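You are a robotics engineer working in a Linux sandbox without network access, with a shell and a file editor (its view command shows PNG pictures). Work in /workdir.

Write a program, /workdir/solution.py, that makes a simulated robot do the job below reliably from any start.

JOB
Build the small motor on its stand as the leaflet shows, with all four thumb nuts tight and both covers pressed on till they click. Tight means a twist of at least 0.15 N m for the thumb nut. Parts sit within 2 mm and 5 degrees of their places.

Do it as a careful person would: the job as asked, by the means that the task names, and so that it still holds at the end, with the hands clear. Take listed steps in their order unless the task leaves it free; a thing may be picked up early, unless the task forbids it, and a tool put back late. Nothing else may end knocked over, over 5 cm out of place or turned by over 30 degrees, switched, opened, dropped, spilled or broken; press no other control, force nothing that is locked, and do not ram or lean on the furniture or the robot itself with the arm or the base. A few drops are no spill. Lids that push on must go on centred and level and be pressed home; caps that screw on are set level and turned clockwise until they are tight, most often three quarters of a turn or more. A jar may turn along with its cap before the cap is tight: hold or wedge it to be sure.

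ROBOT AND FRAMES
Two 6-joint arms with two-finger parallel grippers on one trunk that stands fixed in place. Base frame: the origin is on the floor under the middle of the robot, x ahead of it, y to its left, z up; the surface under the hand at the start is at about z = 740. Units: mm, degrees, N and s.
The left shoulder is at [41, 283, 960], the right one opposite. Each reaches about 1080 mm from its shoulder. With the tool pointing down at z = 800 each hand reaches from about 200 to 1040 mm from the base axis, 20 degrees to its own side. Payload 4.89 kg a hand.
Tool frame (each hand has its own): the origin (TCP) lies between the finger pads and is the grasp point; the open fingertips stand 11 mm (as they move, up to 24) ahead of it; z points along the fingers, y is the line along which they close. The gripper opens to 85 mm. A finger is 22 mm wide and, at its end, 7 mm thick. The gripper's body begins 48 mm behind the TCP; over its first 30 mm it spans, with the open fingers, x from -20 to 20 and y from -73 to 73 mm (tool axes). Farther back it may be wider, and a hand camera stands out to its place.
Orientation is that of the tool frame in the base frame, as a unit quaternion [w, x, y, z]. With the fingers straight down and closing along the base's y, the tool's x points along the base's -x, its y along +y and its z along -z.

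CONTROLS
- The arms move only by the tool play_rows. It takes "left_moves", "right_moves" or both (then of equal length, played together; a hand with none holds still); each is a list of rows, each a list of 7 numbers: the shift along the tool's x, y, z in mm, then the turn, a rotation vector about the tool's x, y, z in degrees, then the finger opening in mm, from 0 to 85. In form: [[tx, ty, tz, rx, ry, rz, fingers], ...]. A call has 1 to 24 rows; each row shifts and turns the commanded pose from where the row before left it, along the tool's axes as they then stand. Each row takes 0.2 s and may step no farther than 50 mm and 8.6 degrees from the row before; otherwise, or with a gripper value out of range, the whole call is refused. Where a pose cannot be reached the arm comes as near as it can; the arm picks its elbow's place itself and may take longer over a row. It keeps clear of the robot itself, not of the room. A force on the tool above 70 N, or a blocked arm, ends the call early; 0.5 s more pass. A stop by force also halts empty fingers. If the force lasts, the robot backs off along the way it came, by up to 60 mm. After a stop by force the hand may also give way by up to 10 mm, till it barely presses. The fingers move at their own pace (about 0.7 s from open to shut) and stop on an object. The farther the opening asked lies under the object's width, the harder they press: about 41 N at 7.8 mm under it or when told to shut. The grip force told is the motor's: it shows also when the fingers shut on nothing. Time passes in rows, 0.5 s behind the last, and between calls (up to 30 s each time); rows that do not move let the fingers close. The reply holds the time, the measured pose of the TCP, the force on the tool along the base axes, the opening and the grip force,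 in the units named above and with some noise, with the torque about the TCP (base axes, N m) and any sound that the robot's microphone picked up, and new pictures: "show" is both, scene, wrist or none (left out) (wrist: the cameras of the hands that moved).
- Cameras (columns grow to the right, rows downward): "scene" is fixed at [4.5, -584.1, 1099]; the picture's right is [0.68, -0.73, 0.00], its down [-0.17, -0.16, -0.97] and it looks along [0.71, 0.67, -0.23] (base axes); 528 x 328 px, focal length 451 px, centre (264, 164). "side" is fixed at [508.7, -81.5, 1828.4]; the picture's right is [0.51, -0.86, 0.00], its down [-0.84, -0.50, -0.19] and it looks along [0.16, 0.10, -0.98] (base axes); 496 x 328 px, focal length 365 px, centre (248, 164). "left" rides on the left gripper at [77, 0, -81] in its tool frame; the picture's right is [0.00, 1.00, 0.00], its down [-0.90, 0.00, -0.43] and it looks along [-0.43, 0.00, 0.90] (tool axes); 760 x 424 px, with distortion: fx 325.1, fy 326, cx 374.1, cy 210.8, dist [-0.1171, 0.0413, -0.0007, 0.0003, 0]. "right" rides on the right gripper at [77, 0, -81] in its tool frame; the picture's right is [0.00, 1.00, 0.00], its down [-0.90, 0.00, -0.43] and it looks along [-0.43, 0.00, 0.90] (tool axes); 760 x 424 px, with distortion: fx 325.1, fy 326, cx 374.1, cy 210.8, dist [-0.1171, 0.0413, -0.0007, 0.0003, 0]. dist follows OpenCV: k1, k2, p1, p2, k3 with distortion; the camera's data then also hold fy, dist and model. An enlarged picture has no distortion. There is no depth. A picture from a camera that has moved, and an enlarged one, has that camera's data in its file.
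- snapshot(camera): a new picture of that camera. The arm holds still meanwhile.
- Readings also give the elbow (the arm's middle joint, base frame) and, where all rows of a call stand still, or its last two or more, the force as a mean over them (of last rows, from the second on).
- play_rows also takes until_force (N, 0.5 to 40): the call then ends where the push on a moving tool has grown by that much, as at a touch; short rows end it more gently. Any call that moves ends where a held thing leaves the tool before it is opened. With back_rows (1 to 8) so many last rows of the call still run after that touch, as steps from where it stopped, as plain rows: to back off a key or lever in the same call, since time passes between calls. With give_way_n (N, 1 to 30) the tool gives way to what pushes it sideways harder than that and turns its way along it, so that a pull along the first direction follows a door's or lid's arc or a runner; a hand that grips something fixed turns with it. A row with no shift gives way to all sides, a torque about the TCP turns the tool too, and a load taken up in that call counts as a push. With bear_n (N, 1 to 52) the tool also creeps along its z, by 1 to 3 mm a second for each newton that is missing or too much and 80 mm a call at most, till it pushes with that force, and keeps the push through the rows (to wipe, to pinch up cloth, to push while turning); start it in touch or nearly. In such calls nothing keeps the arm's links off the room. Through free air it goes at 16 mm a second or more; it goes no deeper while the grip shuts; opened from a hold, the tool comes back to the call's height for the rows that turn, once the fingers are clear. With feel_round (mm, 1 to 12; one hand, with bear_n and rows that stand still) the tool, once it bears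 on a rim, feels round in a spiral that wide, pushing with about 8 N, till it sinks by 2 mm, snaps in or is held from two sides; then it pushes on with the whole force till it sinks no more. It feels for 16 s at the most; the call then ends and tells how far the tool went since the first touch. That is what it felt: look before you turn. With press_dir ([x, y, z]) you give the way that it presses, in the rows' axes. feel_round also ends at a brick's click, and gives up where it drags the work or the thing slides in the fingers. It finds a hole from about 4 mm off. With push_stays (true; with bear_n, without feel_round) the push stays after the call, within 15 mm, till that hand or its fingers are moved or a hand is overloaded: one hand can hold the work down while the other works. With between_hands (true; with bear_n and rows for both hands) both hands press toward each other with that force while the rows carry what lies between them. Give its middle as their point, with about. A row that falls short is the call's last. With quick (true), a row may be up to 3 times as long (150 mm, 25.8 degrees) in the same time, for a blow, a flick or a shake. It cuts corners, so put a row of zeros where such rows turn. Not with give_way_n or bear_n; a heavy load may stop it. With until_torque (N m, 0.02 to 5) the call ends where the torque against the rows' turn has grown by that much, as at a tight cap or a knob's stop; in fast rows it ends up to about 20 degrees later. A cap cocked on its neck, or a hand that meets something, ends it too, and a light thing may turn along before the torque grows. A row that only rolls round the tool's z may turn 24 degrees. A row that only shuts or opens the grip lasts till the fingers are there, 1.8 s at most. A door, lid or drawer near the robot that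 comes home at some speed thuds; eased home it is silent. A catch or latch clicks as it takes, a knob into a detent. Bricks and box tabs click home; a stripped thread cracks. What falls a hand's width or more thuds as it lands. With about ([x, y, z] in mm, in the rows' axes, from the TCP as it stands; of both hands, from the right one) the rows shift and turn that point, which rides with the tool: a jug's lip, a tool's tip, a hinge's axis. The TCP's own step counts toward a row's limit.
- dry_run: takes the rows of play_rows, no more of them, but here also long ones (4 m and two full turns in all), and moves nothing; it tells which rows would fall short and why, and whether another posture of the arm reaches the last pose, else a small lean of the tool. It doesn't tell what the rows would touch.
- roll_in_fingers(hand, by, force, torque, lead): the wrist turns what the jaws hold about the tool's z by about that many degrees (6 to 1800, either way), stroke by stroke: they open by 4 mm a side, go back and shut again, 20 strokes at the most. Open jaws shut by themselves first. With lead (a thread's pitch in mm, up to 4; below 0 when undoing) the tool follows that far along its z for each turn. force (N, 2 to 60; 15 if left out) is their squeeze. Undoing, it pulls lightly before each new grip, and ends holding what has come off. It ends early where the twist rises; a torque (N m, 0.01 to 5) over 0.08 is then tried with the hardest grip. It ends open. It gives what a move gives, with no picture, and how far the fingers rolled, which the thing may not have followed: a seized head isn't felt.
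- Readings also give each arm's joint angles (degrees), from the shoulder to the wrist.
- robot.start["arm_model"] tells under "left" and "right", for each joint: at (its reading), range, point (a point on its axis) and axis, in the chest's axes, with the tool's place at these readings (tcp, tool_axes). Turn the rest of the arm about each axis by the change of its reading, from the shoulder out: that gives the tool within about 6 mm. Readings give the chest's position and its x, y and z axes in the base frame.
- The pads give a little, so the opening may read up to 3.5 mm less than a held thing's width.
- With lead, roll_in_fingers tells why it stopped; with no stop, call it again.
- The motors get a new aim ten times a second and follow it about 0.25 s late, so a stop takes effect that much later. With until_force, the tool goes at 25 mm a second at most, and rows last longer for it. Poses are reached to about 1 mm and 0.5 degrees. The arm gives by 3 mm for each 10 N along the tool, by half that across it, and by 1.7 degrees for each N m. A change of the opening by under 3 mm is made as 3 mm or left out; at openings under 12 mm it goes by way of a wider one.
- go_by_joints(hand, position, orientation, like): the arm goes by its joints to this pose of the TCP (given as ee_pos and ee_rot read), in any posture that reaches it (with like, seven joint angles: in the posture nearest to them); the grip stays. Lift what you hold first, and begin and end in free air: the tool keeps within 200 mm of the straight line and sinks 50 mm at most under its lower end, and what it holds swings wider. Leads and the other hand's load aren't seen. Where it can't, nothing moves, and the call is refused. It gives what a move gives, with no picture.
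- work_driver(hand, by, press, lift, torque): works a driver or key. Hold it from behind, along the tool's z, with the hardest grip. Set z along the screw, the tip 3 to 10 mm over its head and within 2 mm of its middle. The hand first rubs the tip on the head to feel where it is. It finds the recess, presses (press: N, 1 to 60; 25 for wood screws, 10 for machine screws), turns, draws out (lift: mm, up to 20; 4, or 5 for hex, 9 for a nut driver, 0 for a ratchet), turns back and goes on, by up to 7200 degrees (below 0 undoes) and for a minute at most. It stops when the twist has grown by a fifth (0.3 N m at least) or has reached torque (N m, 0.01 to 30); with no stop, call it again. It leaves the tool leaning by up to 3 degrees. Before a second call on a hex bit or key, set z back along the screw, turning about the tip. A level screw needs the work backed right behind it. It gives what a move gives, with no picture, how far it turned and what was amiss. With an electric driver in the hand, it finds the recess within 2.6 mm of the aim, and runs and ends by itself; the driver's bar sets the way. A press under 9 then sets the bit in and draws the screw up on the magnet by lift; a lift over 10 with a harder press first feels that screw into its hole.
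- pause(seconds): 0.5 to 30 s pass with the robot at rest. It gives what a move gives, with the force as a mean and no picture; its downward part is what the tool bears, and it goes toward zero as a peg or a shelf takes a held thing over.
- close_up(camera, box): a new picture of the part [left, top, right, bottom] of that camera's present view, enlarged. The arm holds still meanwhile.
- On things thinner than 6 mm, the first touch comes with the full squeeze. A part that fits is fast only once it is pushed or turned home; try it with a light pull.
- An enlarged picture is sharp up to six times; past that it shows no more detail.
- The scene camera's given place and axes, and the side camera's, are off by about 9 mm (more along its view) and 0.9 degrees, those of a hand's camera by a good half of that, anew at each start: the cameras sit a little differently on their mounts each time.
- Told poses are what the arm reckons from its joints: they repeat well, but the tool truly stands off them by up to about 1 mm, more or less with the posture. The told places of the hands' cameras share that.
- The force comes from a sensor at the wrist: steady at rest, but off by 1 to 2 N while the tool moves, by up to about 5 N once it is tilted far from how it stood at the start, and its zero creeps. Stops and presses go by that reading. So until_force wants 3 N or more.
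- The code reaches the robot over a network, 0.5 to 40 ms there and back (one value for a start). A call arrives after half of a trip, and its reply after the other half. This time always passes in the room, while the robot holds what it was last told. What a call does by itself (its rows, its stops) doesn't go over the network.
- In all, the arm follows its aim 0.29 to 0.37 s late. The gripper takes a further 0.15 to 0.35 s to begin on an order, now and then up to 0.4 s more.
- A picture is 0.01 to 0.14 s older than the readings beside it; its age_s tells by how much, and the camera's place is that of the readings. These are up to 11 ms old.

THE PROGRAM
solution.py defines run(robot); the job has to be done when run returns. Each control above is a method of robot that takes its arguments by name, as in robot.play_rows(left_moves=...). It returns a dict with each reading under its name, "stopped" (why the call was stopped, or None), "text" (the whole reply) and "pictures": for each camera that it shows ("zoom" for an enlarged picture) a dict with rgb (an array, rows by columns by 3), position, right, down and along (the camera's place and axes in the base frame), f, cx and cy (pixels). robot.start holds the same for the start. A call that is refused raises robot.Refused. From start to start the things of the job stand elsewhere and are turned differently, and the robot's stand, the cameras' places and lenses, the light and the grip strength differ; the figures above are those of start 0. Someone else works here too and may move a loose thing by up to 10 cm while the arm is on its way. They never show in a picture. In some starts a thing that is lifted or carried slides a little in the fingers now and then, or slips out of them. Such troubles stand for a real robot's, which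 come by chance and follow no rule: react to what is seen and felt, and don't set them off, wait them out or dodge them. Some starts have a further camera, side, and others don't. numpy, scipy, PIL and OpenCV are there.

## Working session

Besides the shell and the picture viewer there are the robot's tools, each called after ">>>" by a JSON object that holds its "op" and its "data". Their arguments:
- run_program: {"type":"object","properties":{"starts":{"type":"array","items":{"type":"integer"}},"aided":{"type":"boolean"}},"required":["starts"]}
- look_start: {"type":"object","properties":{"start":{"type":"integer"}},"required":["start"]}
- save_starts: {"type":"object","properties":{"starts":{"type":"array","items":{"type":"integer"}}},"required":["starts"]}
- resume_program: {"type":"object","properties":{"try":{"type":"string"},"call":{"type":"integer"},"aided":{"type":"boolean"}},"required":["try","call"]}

Start 0 reads:
t: 0.0
left_ee_pos: [514.6, 221.9, 1079.9]
left_ee_rot: [-0.001, -0.001, 1.0, 0.0]
left_ft_force: [0.0, 0.0, 0.0]
left_wrist_torque: [0.0, 0.0, 0.0]
left_width: 85.3
left_grasp_force: 0.1
left_joint angles: [7.9, -1.2, 0.0, 100.5, 99.1, 89.9, 8.0]
left_elbow: [50.0, 414.1, 1384.9]
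right_ee_pos: [553.2, -285.7, 1108.1]
right_ee_rot: [0.0, 0.0, 1.0, 0.0]
right_ft_force: [0.0, 0.0, 0.0]
right_wrist_torque: [0.0, 0.0, 0.0]
right_width: 85.3
right_grasp_force: 0.0
right_joint angles: [0.1, 0.4, 0.0, 94.7, 95.1, 90.0, 0.1]
right_elbow: [63.1, -412.9, 1385.1]
chest position: [0.1, -0.1, 960.1]
chest axes: [[1.0, -0.0002, 0.0], [0.0002, 1.0, 0.0], [0.0, 0.0, 1.0]]
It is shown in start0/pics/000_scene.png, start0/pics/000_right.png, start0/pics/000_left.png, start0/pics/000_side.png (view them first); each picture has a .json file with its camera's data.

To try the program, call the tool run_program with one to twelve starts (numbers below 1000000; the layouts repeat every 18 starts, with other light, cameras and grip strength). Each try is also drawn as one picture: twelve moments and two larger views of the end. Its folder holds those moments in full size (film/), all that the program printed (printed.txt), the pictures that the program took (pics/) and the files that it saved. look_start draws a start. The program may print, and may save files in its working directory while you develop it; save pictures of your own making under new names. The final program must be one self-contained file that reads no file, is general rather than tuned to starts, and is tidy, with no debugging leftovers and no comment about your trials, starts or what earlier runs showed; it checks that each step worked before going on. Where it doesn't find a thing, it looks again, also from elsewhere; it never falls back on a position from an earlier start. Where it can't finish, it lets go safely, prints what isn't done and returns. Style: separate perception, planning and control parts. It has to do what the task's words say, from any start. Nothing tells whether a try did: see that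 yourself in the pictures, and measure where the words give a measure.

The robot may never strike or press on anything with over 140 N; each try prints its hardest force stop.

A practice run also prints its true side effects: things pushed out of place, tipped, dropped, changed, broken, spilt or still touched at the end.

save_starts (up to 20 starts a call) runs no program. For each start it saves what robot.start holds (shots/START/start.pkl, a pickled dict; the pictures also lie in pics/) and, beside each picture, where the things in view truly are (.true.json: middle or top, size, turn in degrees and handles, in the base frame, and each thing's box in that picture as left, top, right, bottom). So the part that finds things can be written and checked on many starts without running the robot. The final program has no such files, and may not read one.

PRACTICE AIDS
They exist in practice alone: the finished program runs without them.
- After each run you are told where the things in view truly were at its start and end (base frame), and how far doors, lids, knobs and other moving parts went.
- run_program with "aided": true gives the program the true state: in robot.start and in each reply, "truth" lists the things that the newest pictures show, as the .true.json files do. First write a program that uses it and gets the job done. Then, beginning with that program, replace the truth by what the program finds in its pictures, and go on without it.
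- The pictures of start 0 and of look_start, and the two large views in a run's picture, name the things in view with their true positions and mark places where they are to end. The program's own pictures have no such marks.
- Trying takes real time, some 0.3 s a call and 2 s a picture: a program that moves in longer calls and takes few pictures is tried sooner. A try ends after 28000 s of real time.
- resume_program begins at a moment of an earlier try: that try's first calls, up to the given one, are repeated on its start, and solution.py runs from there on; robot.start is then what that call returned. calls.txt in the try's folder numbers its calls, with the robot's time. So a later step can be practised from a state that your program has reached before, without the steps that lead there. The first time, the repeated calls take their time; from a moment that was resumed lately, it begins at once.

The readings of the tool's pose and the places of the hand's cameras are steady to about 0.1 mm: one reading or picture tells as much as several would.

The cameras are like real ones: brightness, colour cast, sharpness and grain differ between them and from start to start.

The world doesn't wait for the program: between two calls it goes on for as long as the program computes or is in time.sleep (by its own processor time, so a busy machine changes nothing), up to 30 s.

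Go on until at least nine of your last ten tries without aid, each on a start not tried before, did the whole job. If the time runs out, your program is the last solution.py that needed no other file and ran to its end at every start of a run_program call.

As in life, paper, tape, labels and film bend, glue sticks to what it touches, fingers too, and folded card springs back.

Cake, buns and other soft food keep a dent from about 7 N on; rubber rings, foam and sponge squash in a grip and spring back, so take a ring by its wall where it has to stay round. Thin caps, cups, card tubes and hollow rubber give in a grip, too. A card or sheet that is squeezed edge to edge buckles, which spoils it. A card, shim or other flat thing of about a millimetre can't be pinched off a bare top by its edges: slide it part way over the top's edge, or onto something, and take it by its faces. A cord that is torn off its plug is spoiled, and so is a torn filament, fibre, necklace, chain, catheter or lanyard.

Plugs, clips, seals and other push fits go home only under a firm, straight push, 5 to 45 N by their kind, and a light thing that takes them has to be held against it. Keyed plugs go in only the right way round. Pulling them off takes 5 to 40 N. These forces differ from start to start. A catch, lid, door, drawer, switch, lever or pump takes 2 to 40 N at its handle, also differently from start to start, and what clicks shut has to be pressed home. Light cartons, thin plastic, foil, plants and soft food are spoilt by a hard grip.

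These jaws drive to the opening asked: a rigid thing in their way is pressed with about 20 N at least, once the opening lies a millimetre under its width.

```bash
cd /workdir; ls -laR . | head -50; cat start0/pics/*.json; nproc; free -g; python3 -V; pip list 2>/dev/null
```

```text
.:
total 16
drwxr-xr-x  4 agent agent 4096 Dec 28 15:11 .
drwxr-xr-x 22 root  root  4096 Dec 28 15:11 ..
drwxr-xr-x  2 agent agent 4096 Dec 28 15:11 pics
drwxr-xr-x  3 agent agent 4096 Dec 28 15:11 start0

./pics:
total 8
drwxr-xr-x 2 agent agent 4096 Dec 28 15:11 .
drwxr-xr-x 4 agent agent 4096 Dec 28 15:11 ..

./start0:
total 12
drwxr-xr-x 3 agent agent 4096 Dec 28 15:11 .
drwxr-xr-x 4 agent agent 4096 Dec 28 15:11 ..
drwxr-xr-x 2 agent agent 4096 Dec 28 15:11 pics

./start0/pics:
total 1304
drwxr-xr-x 2 agent agent   4096 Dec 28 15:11 .
drwxr-xr-x 3 agent agent   4096 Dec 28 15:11 ..
-rw-r--r-- 1 agent agent    272 Jan  1  1970 000_left.json
-rw-r--r-- 1 agent agent 367287 Jan  1  1970 000_left.png
-rw-r--r-- 1 agent agent    272 Jan  1  1970 000_right.json
-rw-r--r-- 1 agent agent 368972 Jan  1  1970 000_right.png
-rw-r--r-- 1 agent agent    191 Jan  1  1970 000_scene.json
-rw-r--r-- 1 agent agent 293574 Jan  1  1970 000_scene.png
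-rw-r--r-- 1 agent agent    194 Jan  1  1970 000_side.json
-rw-r--r-- 1 agent agent 270424 Jan  1  1970 000_side.png
{"position": [438.4, 221.9, 1161.5], "right": [-0.0004, 1.0, 0.0004], "down": [0.9031, 0.0002, 0.4294], "along": [0.4294, 0.0006, -0.9031], "f": 325.1, "cx": 374.1, "cy": 210.8, "fy": 326.0, "dist": [-0.1171, 0.0413, -0.0007, 0.0003, 0], "model": "radial", "age_s": 0.023}{"position": [476.7, -285.9, 1190.3], "right": [0.0016, 1.0, 0.0014], "down": [0.9022, -0.002, 0.4313], "along": [0.4313, 0.0006, -0.9022], "f": 325.1, "cx": 374.1, "cy": 210.8, "fy": 326.0, "dist": [-0.1171, 0.0413, -0.0007, 0.0003, 0], "model": "radial", "age_s": 0.052}{"position": [4.5, -584.1, 1099.0], "right": [0.6835, -0.73, 0.0], "down": [-0.1688, -0.158, -0.9729], "along": [0.7102, 0.665, -0.2312], "f": 450.6, "cx": 264.0, "cy": 164.0, "age_s": 0.047}{"position": [508.7, -81.5, 1828.4], "right": [0.5141, -0.8577, 0.0], "down": [-0.8423, -0.5049, -0.1886], "along": [0.1618, 0.097, -0.982], "f": 365.3, "cx": 248.0, "cy": 164.0, "age_s": 0.046}2
               total        used        free      shared  buff/cache   available
Mem:               3           0           3           0           0           3
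Swap:              0           0           0
Python 3.13.15
```

View /workdir/start0/pics/000_scene.png

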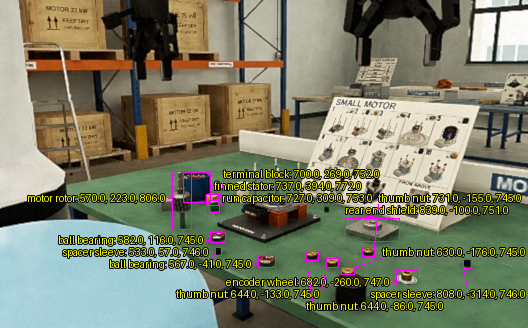

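View /workdir/start0/pics/000_right.png

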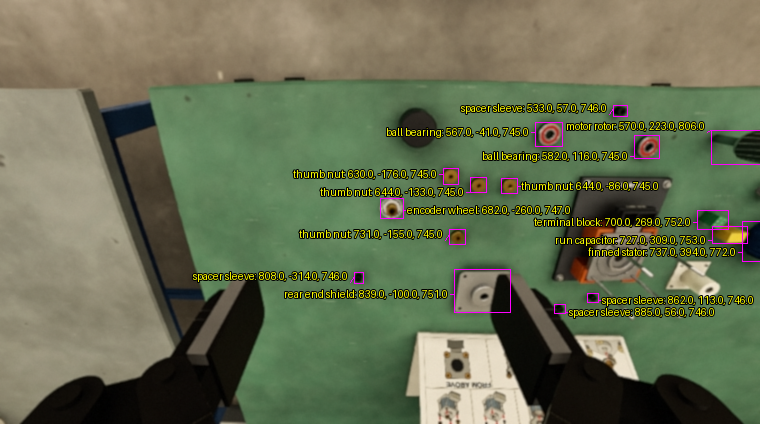

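View /workdir/start0/pics/000_left.png

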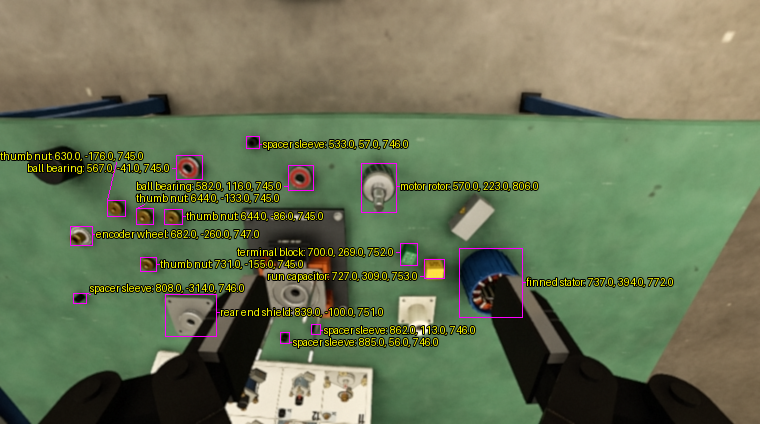

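View /workdir/start0/pics/000_side.png

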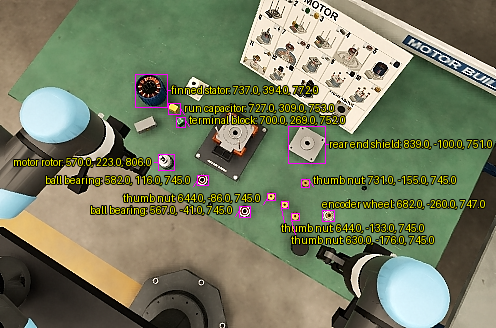

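>>> {"op": "save_starts", "data": {"starts": [0,1,2,3,4,5,6,7,8,9,10,11,12,13,14,15,16,17]}}

```text
shots/0: start.pkl, pics/000_scene.true.json, pics/000_right.true.json, pics/000_left.true.json, pics/000_side.true.json
shots/1: start.pkl, pics/000_scene.true.json, pics/000_right.true.json, pics/000_left.true.json, pics/000_side.true.json
shots/2: start.pkl, pics/000_scene.true.json, pics/000_right.true.json, pics/000_left.true.json, pics/000_side.true.json
shots/3: start.pkl, pics/000_scene.true.json, pics/000_right.true.json, pics/000_left.true.json, pics/000_side.true.json
shots/4: start.pkl, pics/000_scene.true.json, pics/000_right.true.json, pics/000_left.true.json, pics/000_side.true.json
shots/5: start.pkl, pics/000_scene.true.json, pics/000_right.true.json, pics/000_left.true.json, pics/000_side.true.json
shots/6: start.pkl, pics/000_scene.true.json, pics/000_right.true.json, pics/000_left.true.json, pics/000_side.true.json
shots/7: start.pkl, pics/000_scene.true.json, pics/000_right.true.json, pics/000_left.true.json, pics/000_side.true.json
shots/8: start.pkl, pics/000_scene.true.json, pics/000_right.true.json, pics/000_left.true.json, pics/000_side.true.json
shots/9: start.pkl, pics/000_scene.true.json, pics/000_right.true.json, pics/000_left.true.json, pics/000_side.true.json
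shots/10: start.pkl, pics/000_scene.true.json, pics/000_right.true.json, pics/000_left.true.json, pics/000_side.true.json
shots/11: start.pkl, pics/000_scene.true.json, pics/000_right.true.json, pics/000_left.true.json, pics/000_side.true.json
shots/12: start.pkl, pics/000_scene.true.json, pics/000_right.true.json, pics/000_left.true.json, pics/000_side.true.json
shots/13: start.pkl, pics/000_scene.true.json, pics/000_right.true.json, pics/000_left.true.json, pics/000_side.true.json
shots/14: start.pkl, pics/000_scene.true.json, pics/000_right.true.json, pics/000_left.true.json, pics/000_side.true.json
shots/15: start.pkl, pics/000_scene.true.json, pics/000_right.true.json, pics/000_left.true.json, pics/000_side.true.json
shots/16: start.pkl, pics/000_scene.true.json, pics/000_right.true.json, pics/000_left.true.json, pics/000_side.true.json
shots/17: start.pkl, pics/000_scene.true.json, pics/000_right.true.json, pics/000_left.true.json, pics/000_side.true.json
```

```bash
cd /workdir; ls -R shots | head -40; cat shots/0/pics/*.true.json | head -c 9000; python3 -c "
import scipy, cv2, numpy, PIL; print(scipy.__version__, cv2.__version__, numpy.__version__, PIL.__version__)"; which gcc g++ cc
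```

```text
shots:
0
1
10
11
12
13
14
15
16
17
2
3
4
5
6
7
8
9

shots/0:
pics
start.pkl

shots/0/pics:
000_left.json
000_left.png
000_left.true.json
000_right.json
000_right.png
000_right.true.json
000_scene.json
000_scene.png
000_scene.true.json
000_side.json
000_side.png
000_side.true.json

shots/1:
pics
{"time_s": 0.0, "things": [{"name": "ball bearing", "centre": [567.0, -41.0, 745.0], "size": [31.0, 31.0, 10.0], "yaw": 26.0, "tilt": 0, "foot_top_z": [740.0, 750.0], "box": [176, 155, 202, 179]}, {"name": "finned stator", "centre": [737.0, 394.0, 772.0], "size": [83.0, 83.0, 64.0], "yaw": -17.0, "tilt": 0, "foot_top_z": [740.0, 804.0], "box": [459, 248, 522, 317]}, {"name": "motor rotor", "centre": [570.0, 223.0, 806.0], "size": [40.0, 40.0, 132.0], "yaw": -127.0, "tilt": 0, "foot_top_z": [740.0, 872.0], "box": [361, 163, 396, 212]}, {"name": "ball bearing", "centre": [582.0, 116.0, 745.0], "size": [31.0, 31.0, 10.0], "yaw": -163.0, "tilt": 0, "foot_top_z": [740.0, 750.0], "box": [288, 165, 313, 190]}, {"name": "rear end shield", "centre": [839.0, -100.0, 751.0], "size": [88.0, 88.0, 23.0], "yaw": -90.0, "tilt": 0, "foot_top_z": [740.0, 763.0], "box": [165, 294, 216, 336]}, {"name": "spacer sleeve", "centre": [808.0, -314.0, 746.0], "size": [12.0, 12.0, 12.0], "yaw": 121.0, "tilt": 0, "foot_top_z": [740.0, 752.0], "box": [73, 293, 86, 303]}, {"name": "spacer sleeve", "centre": [862.0, 113.0, 746.0], "size": [12.0, 12.0, 12.0], "yaw": -128.0, "tilt": 0, "foot_top_z": [740.0, 752.0], "box": [311, 324, 320, 334]}, {"name": "spacer sleeve", "centre": [885.0, 56.0, 746.0], "size": [12.0, 12.0, 12.0], "yaw": 59.0, "tilt": 0, "foot_top_z": [740.0, 752.0], "box": [280, 332, 289, 343]}, {"name": "spacer sleeve", "centre": [533.0, 57.0, 746.0], "size": [12.0, 12.0, 12.0], "yaw":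 161.0, "tilt": 0, "foot_top_z": [740.0, 752.0], "box": [246, 136, 259, 148]}, {"name": "encoder wheel", "centre": [682.0, -260.0, 747.0], "size": [33.0, 33.0, 14.0], "yaw": -139.0, "tilt": 0, "foot_top_z": [740.0, 754.0], "box": [70, 226, 92, 245]}, {"name": "run capacitor", "centre": [727.0, 309.0, 753.0], "size": [26.0, 18.0, 26.0], "yaw": -89.0, "tilt": 0, "foot_top_z": [740.0, 766.0], "box": [424, 259, 444, 278]}, {"name": "terminal block", "centre": [700.0, 269.0, 752.0], "size": [20.0, 18.0, 25.0], "yaw": -19.0, "tilt": 0, "foot_top_z": [740.0, 765.0], "box": [400, 243, 417, 265]}, {"name": "thumb nut", "centre": [644.0, -133.0, 745.0], "size": [21.0, 21.0, 10.0], "yaw": 153.0, "tilt": 0, "foot_top_z": [740.0, 750.0], "box": [136, 208, 153, 224]}, {"name": "thumb nut", "centre": [644.0, -86.0, 745.0], "size": [21.0, 21.0, 10.0], "yaw": 78.0, "tilt": 0, "foot_top_z": [740.0, 750.0], "box": [164, 209, 182, 224]}, {"name": "thumb nut", "centre": [630.0, -176.0, 745.0], "size": [21.0, 21.0, 10.0], "yaw": -109.0, "tilt": 0, "foot_top_z": [740.0, 750.0], "box": [107, 200, 125, 216]}, {"name": "thumb nut", "centre": [731.0, -155.0, 745.0], "size": [21.0, 21.0, 10.0], "yaw": -176.0, "tilt": 0, "foot_top_z": [740.0, 750.0], "box": [140, 257, 156, 271]}]}{"time_s": 0.0, "things": [{"name": "ball bearing", "centre": [567.0, -41.0, 745.0], "size": [31.0, 31.0, 10.0], "yaw": 26.0, "tilt": 0, "foot_top_z": [740.0, 750.0], "box": [535, 122, 562, 146]}, {"name": "finned stator", "centre": [737.0, 394.0, 772.0], "size": [83.0, 83.0, 64.0], "yaw": -17.0, "tilt": 0, "foot_top_z": [740.0, 804.0], "box": [742, 221, 761, 261]}, {"name": "motor rotor", "centre": [570.0, 223.0, 806.0], "size": [40.0, 40.0, 132.0], "yaw": -127.0, "tilt": 0, "foot_top_z": [740.0, 872.0], "box": [711, 130,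 762, 164]}, {"name": "ball bearing", "centre": [582.0, 116.0, 745.0], "size": [31.0, 31.0, 10.0], "yaw": -163.0, "tilt": 0, "foot_top_z": [740.0, 750.0], "box": [634, 135, 659, 158]}, {"name": "rear end shield", "centre": [839.0, -100.0, 751.0], "size": [88.0, 88.0, 23.0], "yaw": -90.0, "tilt": 0, "foot_top_z": [740.0, 763.0], "box": [454, 269, 510, 312]}, {"name": "spacer sleeve", "centre": [808.0, -314.0, 746.0], "size": [12.0, 12.0, 12.0], "yaw": 121.0, "tilt": 0, "foot_top_z": [740.0, 752.0], "box": [354, 272, 363, 283]}, {"name": "spacer sleeve", "centre": [862.0, 113.0, 746.0], "size": [12.0, 12.0, 12.0], "yaw": -128.0, "tilt": 0, "foot_top_z": [740.0, 752.0], "box": [587, 293, 598, 302]}, {"name": "spacer sleeve", "centre": [885.0, 56.0, 746.0], "size": [12.0, 12.0, 12.0], "yaw": 59.0, "tilt": 0, "foot_top_z": [740.0, 752.0], "box": [554, 304, 565, 313]}, {"name": "spacer sleeve", "centre": [533.0, 57.0, 746.0], "size": [12.0, 12.0, 12.0], "yaw": 161.0, "tilt": 0, "foot_top_z": [740.0, 752.0], "box": [613, 105, 627, 116]}, {"name": "encoder wheel", "centre": [682.0, -260.0, 747.0], "size": [33.0, 33.0, 14.0], "yaw": -139.0, "tilt": 0, "foot_top_z": [740.0, 754.0], "box": [380, 198, 403, 218]}, {"name": "run capacitor", "centre": [727.0, 309.0, 753.0], "size": [26.0, 18.0, 26.0], "yaw": -89.0, "tilt": 0, "foot_top_z": [740.0, 766.0], "box": [712, 226, 747, 243]}, {"name": "terminal block", "centre": [700.0, 269.0, 752.0], "size": [20.0, 18.0, 25.0], "yaw": -19.0, "tilt": 0, "foot_top_z": [740.0, 765.0], "box": [697, 210, 728, 229]}, {"name": "thumb nut", "centre": [644.0, -133.0, 745.0], "size": [21.0, 21.0, 10.0], "yaw": 153.0, "tilt": 0, "foot_top_z": [740.0, 750.0], "box": [470, 177, 486, 192]}, {"name": "thumb nut", "centre": [644.0, -86.0, 745.0], "size": [21.0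, 21.0, 10.0], "yaw": 78.0, "tilt": 0, "foot_top_z": [740.0, 750.0], "box": [501, 178, 517, 193]}, {"name": "thumb nut", "centre": [630.0, -176.0, 745.0], "size": [21.0, 21.0, 10.0], "yaw": -109.0, "tilt": 0, "foot_top_z": [740.0, 750.0], "box": [443, 168, 458, 184]}, {"name": "thumb nut", "centre": [731.0, -155.0, 745.0], "size": [21.0, 21.0, 10.0], "yaw": -176.0, "tilt": 0, "foot_top_z": [740.0, 750.0], "box": [449, 229, 465, 244]}]}{"time_s": 0.0, "things": [{"name": "ball bearing", "centre": [567.0, -41.0, 745.0], "size": [31.0, 31.0, 10.0], "yaw": 26.0, "tilt": 0, "foot_top_z": [740.0, 750.0], "box": [258, 255, 275, 267]}, {"name": "finned stator", "centre": [737.0, 394.0, 772.0], "size": [83.0, 83.0, 64.0], "yaw": -17.0, "tilt": 0, "foot_top_z": [740.0, 804.0], "box": [183, 172, 210, 202]}, {"name": "motor rotor", "centre": [570.0, 223.0, 806.0], "size": [40.0, 40.0, 132.0], "yaw": -127.0, "tilt": 0, "foot_top_z": [740.0, 872.0], "box": [172, 171, 191, 229]}, {"name": "ball bearing", "centre": [582.0, 116.0, 745.0], "size": [31.0, 31.0, 10.0], "yaw": -163.0, "tilt": 0, "foot_top_z": [740.0, 750.0], "box": [210, 232, 225, 242]}, {"name": "rear end shield", "centre": [839.0, -100.0, 751.0], "size": [88.0, 88.0, 23.0], "yaw": -90.0, "tilt": 0, "foot_top_z": [740.0, 763.0], "box": [345, 218, 399, 241]}, {"name": "spacer sleeve", "centre": [808.0, -314.0, 746.0], "size": [12.0, 12.0, 12.0], "yaw": 121.0, "tilt": 0, "foot_top_z": [740.0, 752.0], "box": [463, 259, 471, 268]}, {"name": "spacer sleeve", "centre": [862.0, 113.0, 746.0], "size": [12.0, 12.0, 12.0], "yaw": -128.0, "tilt": 0, "foot_top_z": [740.0, 752.0]}, {"name": "spacer sleeve", "centre": [885.0, 56.0, 746.0], "size": [12.0, 12.0, 12.0], "yaw": 59.0, "tilt": 0, "foot_top_z": [740.0, 752.0]}, {"name": "spacer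 sleeve", "centre": [533.0, 57.0, 746.0], "size": [12.0, 12.0, 12.0], "yaw": 161.0, "tilt": 0, "foot_top_z": [740.0, 752.0], "box": [215, 247, 221, 255]}, {"name": "encoder wheel", "centre": [682.0, -260.0, 747.0], "size": [33.0, 33.0, 14.0], "yaw": -139.0, "tilt": 0, "foot_top_z": [740.0, 754.0], "box": [396, 270, 417, 285]}, {"name": "run capacitor", "centre": [727.0, 309.0, 753.0], "size": [26.0, 18.0, 26.0], "yaw": -89.0, "tilt": 0, "foot_top_z": [740.0, 766.0], "box": [206, 194, 218, 205]}, {"name": "terminal block", "centre": [700.0, 269.0, 752.0], "size": [20.0, 18.0, 25.0], "yaw": -19.0, "tilt": 0, "foot_top_z": [740.0, 765.0], "box": [209, 200, 219, 212]}, {"name": "thumb nut", "centre": [644.0, -133.0, 745.0], "size": [21.0, 21.0, 10.0], "yaw": 153.0, "tilt": 0, "foot_top_z": [740.0, 750.0], "box": [326, 258, 338, 267]}, {"name": "thumb nut", "centre": [644.0, -86.0, 745.0], "size": [21.0, 21.0, 10.0], "yaw": 78.0, "tilt": 0, "foot_top_z": [740.0, 750.0], "box": [306, 251, 318, 260]}, {"name": "thumb nut", "centre": [630.0, -176.0, 745.0], "size": [21.0, 21.0, 10.0], "yaw": -109.0, "tilt": 0, "foot_top_z": [740.0, 750.0], "box": [341, 267, 354, 274]}, {"name": "thumb nut", "centre": [731.0, -155.0, 745.0], "size": [21.0, 21.0, 10.0], "yaw": -176.0, "tilt": 0, "foot_top_z": [740.0, 750.0], "box": [362, 247, 374, 256]}]}{"time_s": 0.0, "things": [{"name": "ball bearing", "centre": [567.0, -41.0, 745.0], "size": [31.0, 31.0, 10.0], "yaw": 26.0, "tilt": 0, "foot_top_z": [740.0, 750.0], "box": [239, 206, 250, 217]}, {"name": "finned stator", "centre": [737.0, 394.0, 772.0], "size": [83.0, 83.0, 64.0], "yaw": -17.0, "tilt": 0, "foot_top_z": [740.0, 804.0], "box": [135, 74, 167, 107]}, {"name": "motor rotor", "centre": [570.0, 223.0, 806.0], "size": [40.0, 40.0, 132.0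], "yaw": -127.0, "tilt": 0, "foot_top_z": [740.0, 872.0], "box": [158, 154, 174, 170]}, {"name": "ball bearing", "centre": [582.0, 116.0, 745.0], "size": [31.0, 31.0, 10.0], "yaw": -163.0, "tilt": 0, "foot_top_z": [740.0, 750.0], "box": [197, 175, 208, 185]}, {"name": "rear end shield", "centre": [81.16.1 4.12.0 2.3.5 12.3.0which: no gcc in (/usr/local/sbin:/usr/local/bin:/usr/sbin:/usr/bin:/sbin:/bin)
which: no g++ in (/usr/local/sbin:/usr/local/bin:/usr/sbin:/usr/bin:/sbin:/bin)
which: no cc in (/usr/local/sbin:/usr/local/bin:/usr/sbin:/usr/bin:/sbin:/bin)
```

```bash
cd /workdir; mkdir -p dev v; cat > dev/truth.py <<'E'
import json,glob,sys,pickle
def things(s):
    out={}
    for f in glob.glob(f'/workdir/shots/{s}/pics/*.true.json'):
        for t in json.load(open(f))['things']:
            out[(t['name'],tuple(t['centre']))]=t
    return [out[k] for k in sorted(out)]
if __name__=='__main__':
    for s in range(18):
        print('---',s)
        print('; '.join(f"{t['name'].split()[-1]} {[int(x) for x in t['centre'][:2]]}{int(t['yaw']) if t['name'].split()[-1] in('stator','shield','capacitor','block') else ''}" for t in things(s)))
    for t in things(1): print(t)
    d=pickle.load(open('/workdir/shots/0/start.pkl','rb'))
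    for k,v in d.items():
        if k!='pictures': print(k,v)
    for k,v in d['pictures'].items(): print(k,{a:b for a,b in v.items() if a!='rgb'})
E
python3 dev/truth.py
python3 - <<'E'
import pickle,numpy as np
from PIL import Image
for cam in ['left','right','scene']:
  for part in range(2):
    ims=[pickle.load(open(f'shots/{s}/start.pkl','rb'))['pictures'][cam]['rgb'] for s in range(part*9,part*9+9)]
    h=max(i.shape[0] for i in ims); w=max(i.shape[1] for i in ims)
    print([i.shape for i in ims])
    M=np.zeros((h*3,w*3,3),np.uint8)
    for k,i in enumerate(ims): M[k//3*h:k//3*h+i.shape[0],k%3*w:k%3*w+i.shape[1]]=i
    Image.fromarray(M).save(f'v/{cam}{part}.png')
E
```

```text
--- 0
bearing [567, -41]; bearing [582, 116]; wheel [682, -260]; stator [737, 394]-17; rotor [570, 223]; shield [839, -100]-90; capacitor [727, 309]-89; sleeve [533, 57]; sleeve [808, -314]; sleeve [862, 113]; sleeve [885, 56]; block [700, 269]-19; nut [630, -176]; nut [644, -133]; nut [644, -86]; nut [731, -155]
--- 1
bearing [725, 296]; bearing [731, -44]; wheel [636, -260]; stator [901, 454]-106; rotor [772, 476]; shield [809, -190]-88; capacitor [612, 3]74; sleeve [557, -211]; sleeve [606, -103]; sleeve [630, -205]; sleeve [886, -39]; block [586, 113]-165; nut [668, -57]; nut [730, 220]; nut [788, -85]; nut [891, 225]
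--- 2
bearing [546, 109]; bearing [819, 266]; wheel [572, 36]; stator [838, 522]-169; rotor [603, 514]; shield [616, -149]-117; capacitor [878, 391]130; sleeve [624, -353]; sleeve [646, 266]; sleeve [728, -276]; sleeve [924, -53]; block [686, 314]20; nut [662, 33]; nut [752, -39]; nut [793, 33]; nut [866, 125]
--- 3
bearing [567, 67]; bearing [851, 176]; wheel [777, -79]; stator [713, 445]-70; rotor [630, 157]; shield [810, -204]-23; capacitor [582, -96]-137; sleeve [577, -221]; sleeve [598, -40]; sleeve [681, 157]; sleeve [732, -117]; block [595, 383]130; nut [692, -117]; nut [716, 199]; nut [735, -296]; nut [736, -380]
--- 4
bearing [967, 250]; bearing [968, 35]; wheel [917, -345]; stator [885, 382]32; rotor [764, 395]; shield [912, -148]22; capacitor [785, 194]138; sleeve [630, -294]; sleeve [665, -151]; sleeve [736, -385]; sleeve [816, -375]; block [652, 115]-108; nut [683, 21]; nut [711, -108]; nut [809, -230]; nut [885, -238]
--- 5
bearing [626, 221]; bearing [779, 327]; cover [617, -14]; wheel [619, -293]; stator [853, 475]-99; rotor [688, 282]; shield [883, -153]84; capacitor [744, 269]-108; sleeve [691, -198]; sleeve [833, 188]; sleeve [936, 32]; block [629, 51]-160; nut [647, -86]; nut [703, -45]; nut [720, -274]; nut [720, -112]
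--- 6
bearing [656, 302]; bearing [853, 440]; wheel [736, 70]; stator [734, 471]-85; rotor [988, 275]; shield [997, 12]53; capacitor [834, 359]87; sleeve [641, 90]; sleeve [843, -20]; sleeve [847, 85]; sleeve [979, 199]; block [660, 175]59; nut [644, -119]; nut [729, -192]; nut [760, 17]; nut [824, 33]
--- 7
bearing [650, 569]; bearing [652, -46]; wheel [559, 77]; stator [798, 486]84; rotor [752, 287]; shield [777, -49]-143; capacitor [580, 327]-151; sleeve [575, -208]; sleeve [626, -242]; sleeve [832, 46]; sleeve [937, -82]; block [637, 342]89; nut [576, 138]; nut [580, -38]; nut [685, -91]; nut [831, -177]
--- 8
bearing [809, -27]; bearing [976, 85]; wheel [784, -216]; stator [687, 132]-163; rotor [969, 181]; shield [905, -90]-95; capacitor [813, 249]-175; sleeve [679, 42]; sleeve [739, -15]; sleeve [858, 233]; sleeve [976, -110]; block [733, 349]176; nut [778, -117]; nut [820, -334]; nut [861, -173]; nut [994, 32]
--- 9
bearing [732, 369]; bearing [905, 215]; wheel [717, -50]; stator [945, 408]-23; rotor [795, 359]; shield [957, -241]105; capacitor [780, 436]-178; sleeve [617, 112]; sleeve [665, -10]; sleeve [695, -182]; sleeve [981, 80]; block [754, 269]131; nut [676, 255]; nut [769, -142]; nut [792, -191]; nut [947, 8]
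--- 10
bearing [538, 87]; bearing [762, 310]; wheel [727, -128]; stator [785, 464]0; rotor [668, 211]; shield [870, -288]-106; capacitor [647, 354]-33; sleeve [525, -341]; sleeve [559, -139]; sleeve [599, 178]; sleeve [643, -151]; block [495, 132]43; nut [580, -94]; nut [648, -101]; nut [655, -240]; nut [819, 131]
--- 11
bearing [590, 11]; bearing [886, 183]; cover [607, -258]; wheel [845, 38]; stator [817, 428]158; rotor [714, 210]; shield [837, -203]-122; capacitor [604, -81]78; sleeve [585, -152]; sleeve [668, -216]; sleeve [714, -250]; block [565, 475]80; nut [653, -329]; nut [692, -90]; nut [697, -316]; nut [883, 103]
--- 12
bearing [769, 322]; bearing [1006, 395]; wheel [939, 71]; stator [1014, 491]-93; rotor [857, 339]; shield [709, -177]105; capacitor [811, 593]0; sleeve [653, 133]; sleeve [670, 99]; sleeve [839, 109]; sleeve [958, 254]; block [681, 324]35; nut [780, 82]; nut [831, 51]; nut [835, -67]; nut [996, 144]
--- 13
bearing [629, 282]; bearing [898, 149]; wheel [543, -202]; stator [662, 456]118; rotor [734, 252]; shield [814, -79]176; capacitor [575, -48]-56; sleeve [557, -5]; sleeve [591, -207]; sleeve [777, -157]; sleeve [893, -93]; block [631, 336]5; nut [599, 230]; nut [725, -166]; nut [914, -198]; nut [922, 26]
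--- 14
bearing [541, 432]; bearing [558, 255]; wheel [864, 143]; stator [876, 237]97; rotor [710, 245]; shield [833, -73]38; capacitor [626, 504]-81; sleeve [535, -39]; sleeve [677, -228]; sleeve [714, -295]; sleeve [726, 50]; block [743, 396]-135; nut [622, 285]; nut [649, -172]; nut [655, -47]; nut [700, -54]
--- 15
bearing [703, 114]; bearing [973, 55]; wheel [731, -326]; stator [841, 407]-179; rotor [773, 114]; shield [730, -230]158; capacitor [732, 178]128; sleeve [649, 97]; sleeve [697, -38]; sleeve [895, -302]; sleeve [951, -234]; block [801, 289]-60; nut [815, -484]; nut [890, -172]; nut [903, -380]; nut [994, -187]
--- 16
bearing [714, 215]; bearing [1029, 237]; cover [1020, -328]; wheel [676, -344]; stator [627, 81]53; rotor [850, 311]; shield [822, -235]-81; capacitor [682, 333]-4; sleeve [898, 135]; sleeve [905, -168]; sleeve [976, -14]; block [778, 203]52; nut [729, -335]; nut [739, -215]; nut [774, -153]; nut [956, -219]
--- 17
bearing [703, 551]; bearing [758, 569]; wheel [648, -159]; stator [921, 559]-65; rotor [977, 233]; shield [872, 38]-178; capacitor [668, 391]65; sleeve [648, 273]; sleeve [746, -63]; sleeve [755, -161]; sleeve [872, -73]; block [775, 329]142; nut [675, 4]; nut [718, 85]; nut [868, -116]; nut [958, 103]
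{'name': 'ball bearing', 'centre': [725.0, 296.0, 745.0], 'size': [31.0, 31.0, 10.0], 'yaw': 51.0, 'tilt': 0, 'foot_top_z': [740.0, 750.0], 'box': [430, 180, 456, 205]}
{'name': 'ball bearing', 'centre': [731.0, -44.0, 745.0], 'size': [31.0, 31.0, 10.0], 'yaw': -51.0, 'tilt': 0, 'foot_top_z': [740.0, 750.0], 'box': [176, 186, 202, 210]}
{'name': 'encoder wheel', 'centre': [636.0, -260.0, 747.0], 'size': [33.0, 33.0, 14.0], 'yaw': 109.0, 'tilt': 0, 'foot_top_z': [740.0, 754.0], 'box': [-10, 115, 28, 143]}
{'name': 'finned stator', 'centre': [901.0, 454.0, 772.0], 'size': [83.0, 83.0, 64.0], 'yaw': -106.0, 'tilt': 0, 'foot_top_z': [740.0, 804.0], 'box': [525, 272, 575, 318]}
{'name': 'motor rotor', 'centre': [772.0, 476.0, 806.0], 'size': [40.0, 40.0, 132.0], 'yaw': -133.0, 'tilt': 0, 'foot_top_z': [740.0, 872.0], 'box': [557, 217, 627, 280]}
{'name': 'rear end shield', 'centre': [809.0, -190.0, 751.0], 'size': [88.0, 88.0, 23.0], 'yaw': -88.0, 'tilt': 0, 'foot_top_z': [740.0, 763.0], 'box': [69, 219, 146, 275]}
{'name': 'run capacitor', 'centre': [612.0, 3.0, 753.0], 'size': [26.0, 18.0, 26.0], 'yaw': 74.0, 'tilt': 0, 'foot_top_z': [740.0, 766.0], 'box': [184, 95, 217, 119]}
{'name': 'spacer sleeve', 'centre': [557.0, -211.0, 746.0], 'size': [12.0, 12.0, 12.0], 'yaw': 170.0, 'tilt': 0, 'foot_top_z': [740.0, 752.0], 'box': [1, 52, 26, 67]}
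{'name': 'spacer sleeve', 'centre': [606.0, -103.0, 746.0], 'size': [12.0, 12.0, 12.0], 'yaw': 160.0, 'tilt': 0, 'foot_top_z': [740.0, 752.0], 'box': [111, 97, 129, 110]}
{'name': 'spacer sleeve', 'centre': [630.0, -205.0, 746.0], 'size': [12.0, 12.0, 12.0], 'yaw': 152.0, 'tilt': 0, 'foot_top_z': [740.0, 752.0], 'box': [39, 119, 59, 131]}
{'name': 'spacer sleeve', 'centre': [886.0, -39.0, 746.0], 'size': [12.0, 12.0, 12.0], 'yaw': 146.0, 'tilt': 0, 'foot_top_z': [740.0, 752.0], 'box': [210, 285, 222, 296]}
{'name': 'terminal block', 'centre': [586.0, 113.0, 752.0], 'size': [20.0, 18.0, 25.0], 'yaw': -165.0, 'tilt': 0, 'foot_top_z': [740.0, 765.0], 'box': [279, 69, 304, 93]}
{'name': 'thumb nut', 'centre': [668.0, -57.0, 745.0], 'size': [21.0, 21.0, 10.0], 'yaw': -84.0, 'tilt': 0, 'foot_top_z': [740.0, 750.0], 'box': [158, 143, 178, 162]}
{'name': 'thumb nut', 'centre': [730.0, 220.0, 745.0], 'size': [21.0, 21.0, 10.0], 'yaw': -50.0, 'tilt': 0, 'foot_top_z': [740.0, 750.0], 'box': [377, 187, 394, 205]}
{'name': 'thumb nut', 'centre': [788.0, -85.0, 745.0], 'size': [21.0, 21.0, 10.0], 'yaw': -164.0, 'tilt': 0, 'foot_top_z': [740.0, 750.0], 'box': [162, 227, 180, 243]}
{'name': 'thumb nut', 'centre': [891.0, 225.0, 745.0], 'size': [21.0, 21.0, 10.0], 'yaw': 84.0, 'tilt': 0, 'foot_top_z': [740.0, 750.0], 'box': [379, 286, 393, 300]}
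stopped None
text t: 0.0
left_ee_pos: [514.6, 221.9, 1079.9]
left_ee_rot: [-0.001, -0.001, 1.0, 0.0]
left_ft_force: [0.0, 0.0, 0.0]
left_wrist_torque: [0.0, 0.0, 0.0]
left_width: 85.3
left_grasp_force: 0.1
left_joint angles: [7.9, -1.2, 0.0, 100.5, 99.1, 89.9, 8.0]
left_elbow: [50.0, 414.1, 1384.9]
right_ee_pos: [553.2, -285.7, 1108.1]
right_ee_rot: [0.0, 0.0, 1.0, 0.0]
right_ft_force: [0.0, 0.0, 0.0]
right_wrist_torque: [0.0, 0.0, 0.0]
right_width: 85.3
right_grasp_force: 0.0
right_joint angles: [0.1, 0.4, 0.0, 94.7, 95.1, 90.0, 0.1]
right_elbow: [63.1, -412.9, 1385.1]
chest position: [0.1, -0.1, 960.1]
chest axes: [[1.0, -0.0002, 0.0], [0.0002, 1.0, 0.0], [0.0, 0.0, 1.0]]
t 0.0
left_ee_pos [514.6, 221.9, 1079.9]
left_ee_rot [-0.001, -0.001, 1.0, 0.0]
left_ft_force [0.0, 0.0, 0.0]
left_wrist_torque [0.0, 0.0, 0.0]
left_width 85.3
left_grasp_force 0.1
left_joint angles [7.9, -1.2, 0.0, 100.5, 99.1, 89.9, 8.0]
left_elbow [50.0, 414.1, 1384.9]
right_ee_pos [553.2, -285.7, 1108.1]
right_ee_rot [0.0, 0.0, 1.0, 0.0]
right_ft_force [0.0, 0.0, 0.0]
right_wrist_torque [0.0, 0.0, 0.0]
right_width 85.3
right_grasp_force 0.0
right_joint angles [0.1, 0.4, 0.0, 94.7, 95.1, 90.0, 0.1]
right_elbow [63.1, -412.9, 1385.1]
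chest position [0.1, -0.1, 960.1]
chest axes [[1.0, -0.0002, 0.0], [0.0002, 1.0, 0.0], [0.0, 0.0, 1.0]]
arm_model {'left': {'at': [7.87, -1.25, 0.0, 100.47, 99.13, 89.95, 7.96], 'range': [[-170.0, 170.0], [-95.0, 112.0], [0.0, 0.0], [2.0, 164.0], [-66.0, 273.0], [-170.0, 170.0], [-175.0, 175.0]], 'point': [[60.0, 420.0, 0.0], [41.1, 283.3, 0.0], [41.1, 283.3, 0.0], [49.9, 414.3, 424.9], [433.2, 361.3, 362.1], [415.8, 235.5, 362.1], [514.7, 221.8, 261.9]], 'axis': [[0.0, 0.0, -1.0], [0.137, 0.9906, 0.0], [0.0, 0.0, 0.0], [0.137, 0.9906, 0.0], [-0.137, -0.9906, 0.0], [0.9906, -0.137, -0.0016], [0.0017, 0.0007, 1.0]], 'slides': [False, False, False, False, False, False, False], 'tcp': [514.4, 221.7, 119.9], 'tool_axes': [[-1.0, -0.0015, 0.0017], [-0.0015, 1.0, -0.0007], [-0.0017, -0.0007, -1.0]]}, 'right': {'at': [0.06, 0.38, 0.0, 94.72, 95.12, 89.99, 0.08], 'range': [[-170.0, 170.0], [-95.0, 112.0], [0.0, 0.0], [2.0, 164.0], [-66.0, 273.0], [-170.0, 170.0], [-175.0, 175.0]], 'point': [[60.0, -420.0, 0.0], [59.9, -282.0, 0.0], [59.9, -282.0, 0.0], [62.8, -413.0, 425.0], [453.2, -412.6, 390.2], [453.1, -285.6, 390.2], [553.1, -285.5, 290.2]], 'axis': [[0.0, 0.0, 1.0], [-0.001, 1.0, 0.0], [0.0, 0.0, 0.0], [-0.001, 1.0, 0.0], [0.001, -1.0, 0.0], [-1.0, -0.001, -0.0004], [0.0004, 0.0001, -1.0]], 'slides': [False, False, False, False, False, False, False], 'tcp': [553.2, -285.5, 148.2], 'tool_axes': [[-1.0, 0.0005, -0.0004], [0.0005, 1.0, 0.0001], [0.0004, 0.0001, -1.0]]}}
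scene {'position': array([   4.5, -584.1, 1099. ]), 'right': array([ 0.6835, -0.73  ,  0.    ]), 'down': array([-0.1688, -0.158 , -0.9729]), 'along': array([ 0.7102,  0.665 , -0.2312]), 'f': 450.6, 'cx': 264.0, 'cy': 164.0, 'age_s': 0.047}
right {'position': array([ 476.7, -285.9, 1190.3]), 'right': array([0.0016, 1.    , 0.0014]), 'down': array([ 0.9022, -0.002 ,  0.4313]), 'along': array([ 4.313e-01,  6.000e-04, -9.022e-01]), 'f': 325.1, 'cx': 374.1, 'cy': 210.8, 'fy': 326.0, 'dist': array([-0.1171,  0.0413, -0.0007,  0.0003,  0.    ]), 'model': 'radial', 'age_s': 0.052}
left {'position': array([ 438.4,  221.9, 1161.5]), 'right': array([-4.e-04,  1.e+00,  4.e-04]), 'down': array([9.031e-01, 2.000e-04, 4.294e-01]), 'along': array([ 4.294e-01,  6.000e-04, -9.031e-01]), 'f': 325.1, 'cx': 374.1, 'cy': 210.8, 'fy': 326.0, 'dist': array([-0.1171,  0.0413, -0.0007,  0.0003,  0.    ]), 'model': 'radial', 'age_s': 0.023}
side {'position': array([ 508.7,  -81.5, 1828.4]), 'right': array([ 0.5141, -0.8577,  0.    ]), 'down': array([-0.8423, -0.5049, -0.1886]), 'along': array([ 0.1618,  0.097 , -0.982 ]), 'f': 365.3, 'cx': 248.0, 'cy': 164.0, 'age_s': 0.046}
[(424, 760, 3), (424, 760, 3), (424, 760, 3), (424, 760, 3), (424, 760, 3), (424, 760, 3), (424, 760, 3), (424, 760, 3), (424, 760, 3)]
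[(424, 760, 3), (424, 760, 3), (424, 760, 3), (424, 760, 3), (424, 760, 3), (424, 760, 3), (424, 760, 3), (424, 760, 3), (424, 760, 3)]
[(424, 760, 3), (424, 760, 3), (424, 760, 3), (424, 760, 3), (424, 760, 3), (424, 760, 3), (424, 760, 3), (424, 760, 3), (424, 760, 3)]
[(424, 760, 3), (424, 760, 3), (424, 760, 3), (424, 760, 3), (424, 760, 3), (424, 760, 3), (424, 760, 3), (424, 760, 3), (424, 760, 3)]
[(328, 528, 3), (328, 528, 3), (328, 528, 3), (328, 528, 3), (328, 528, 3), (328, 528, 3), (328, 528, 3), (328, 528, 3), (328, 528, 3)]
[(328, 528, 3), (328, 528, 3), (328, 528, 3), (328, 528, 3), (328, 528, 3), (328, 528, 3), (328, 528, 3), (328, 528, 3), (328, 528, 3)]
```

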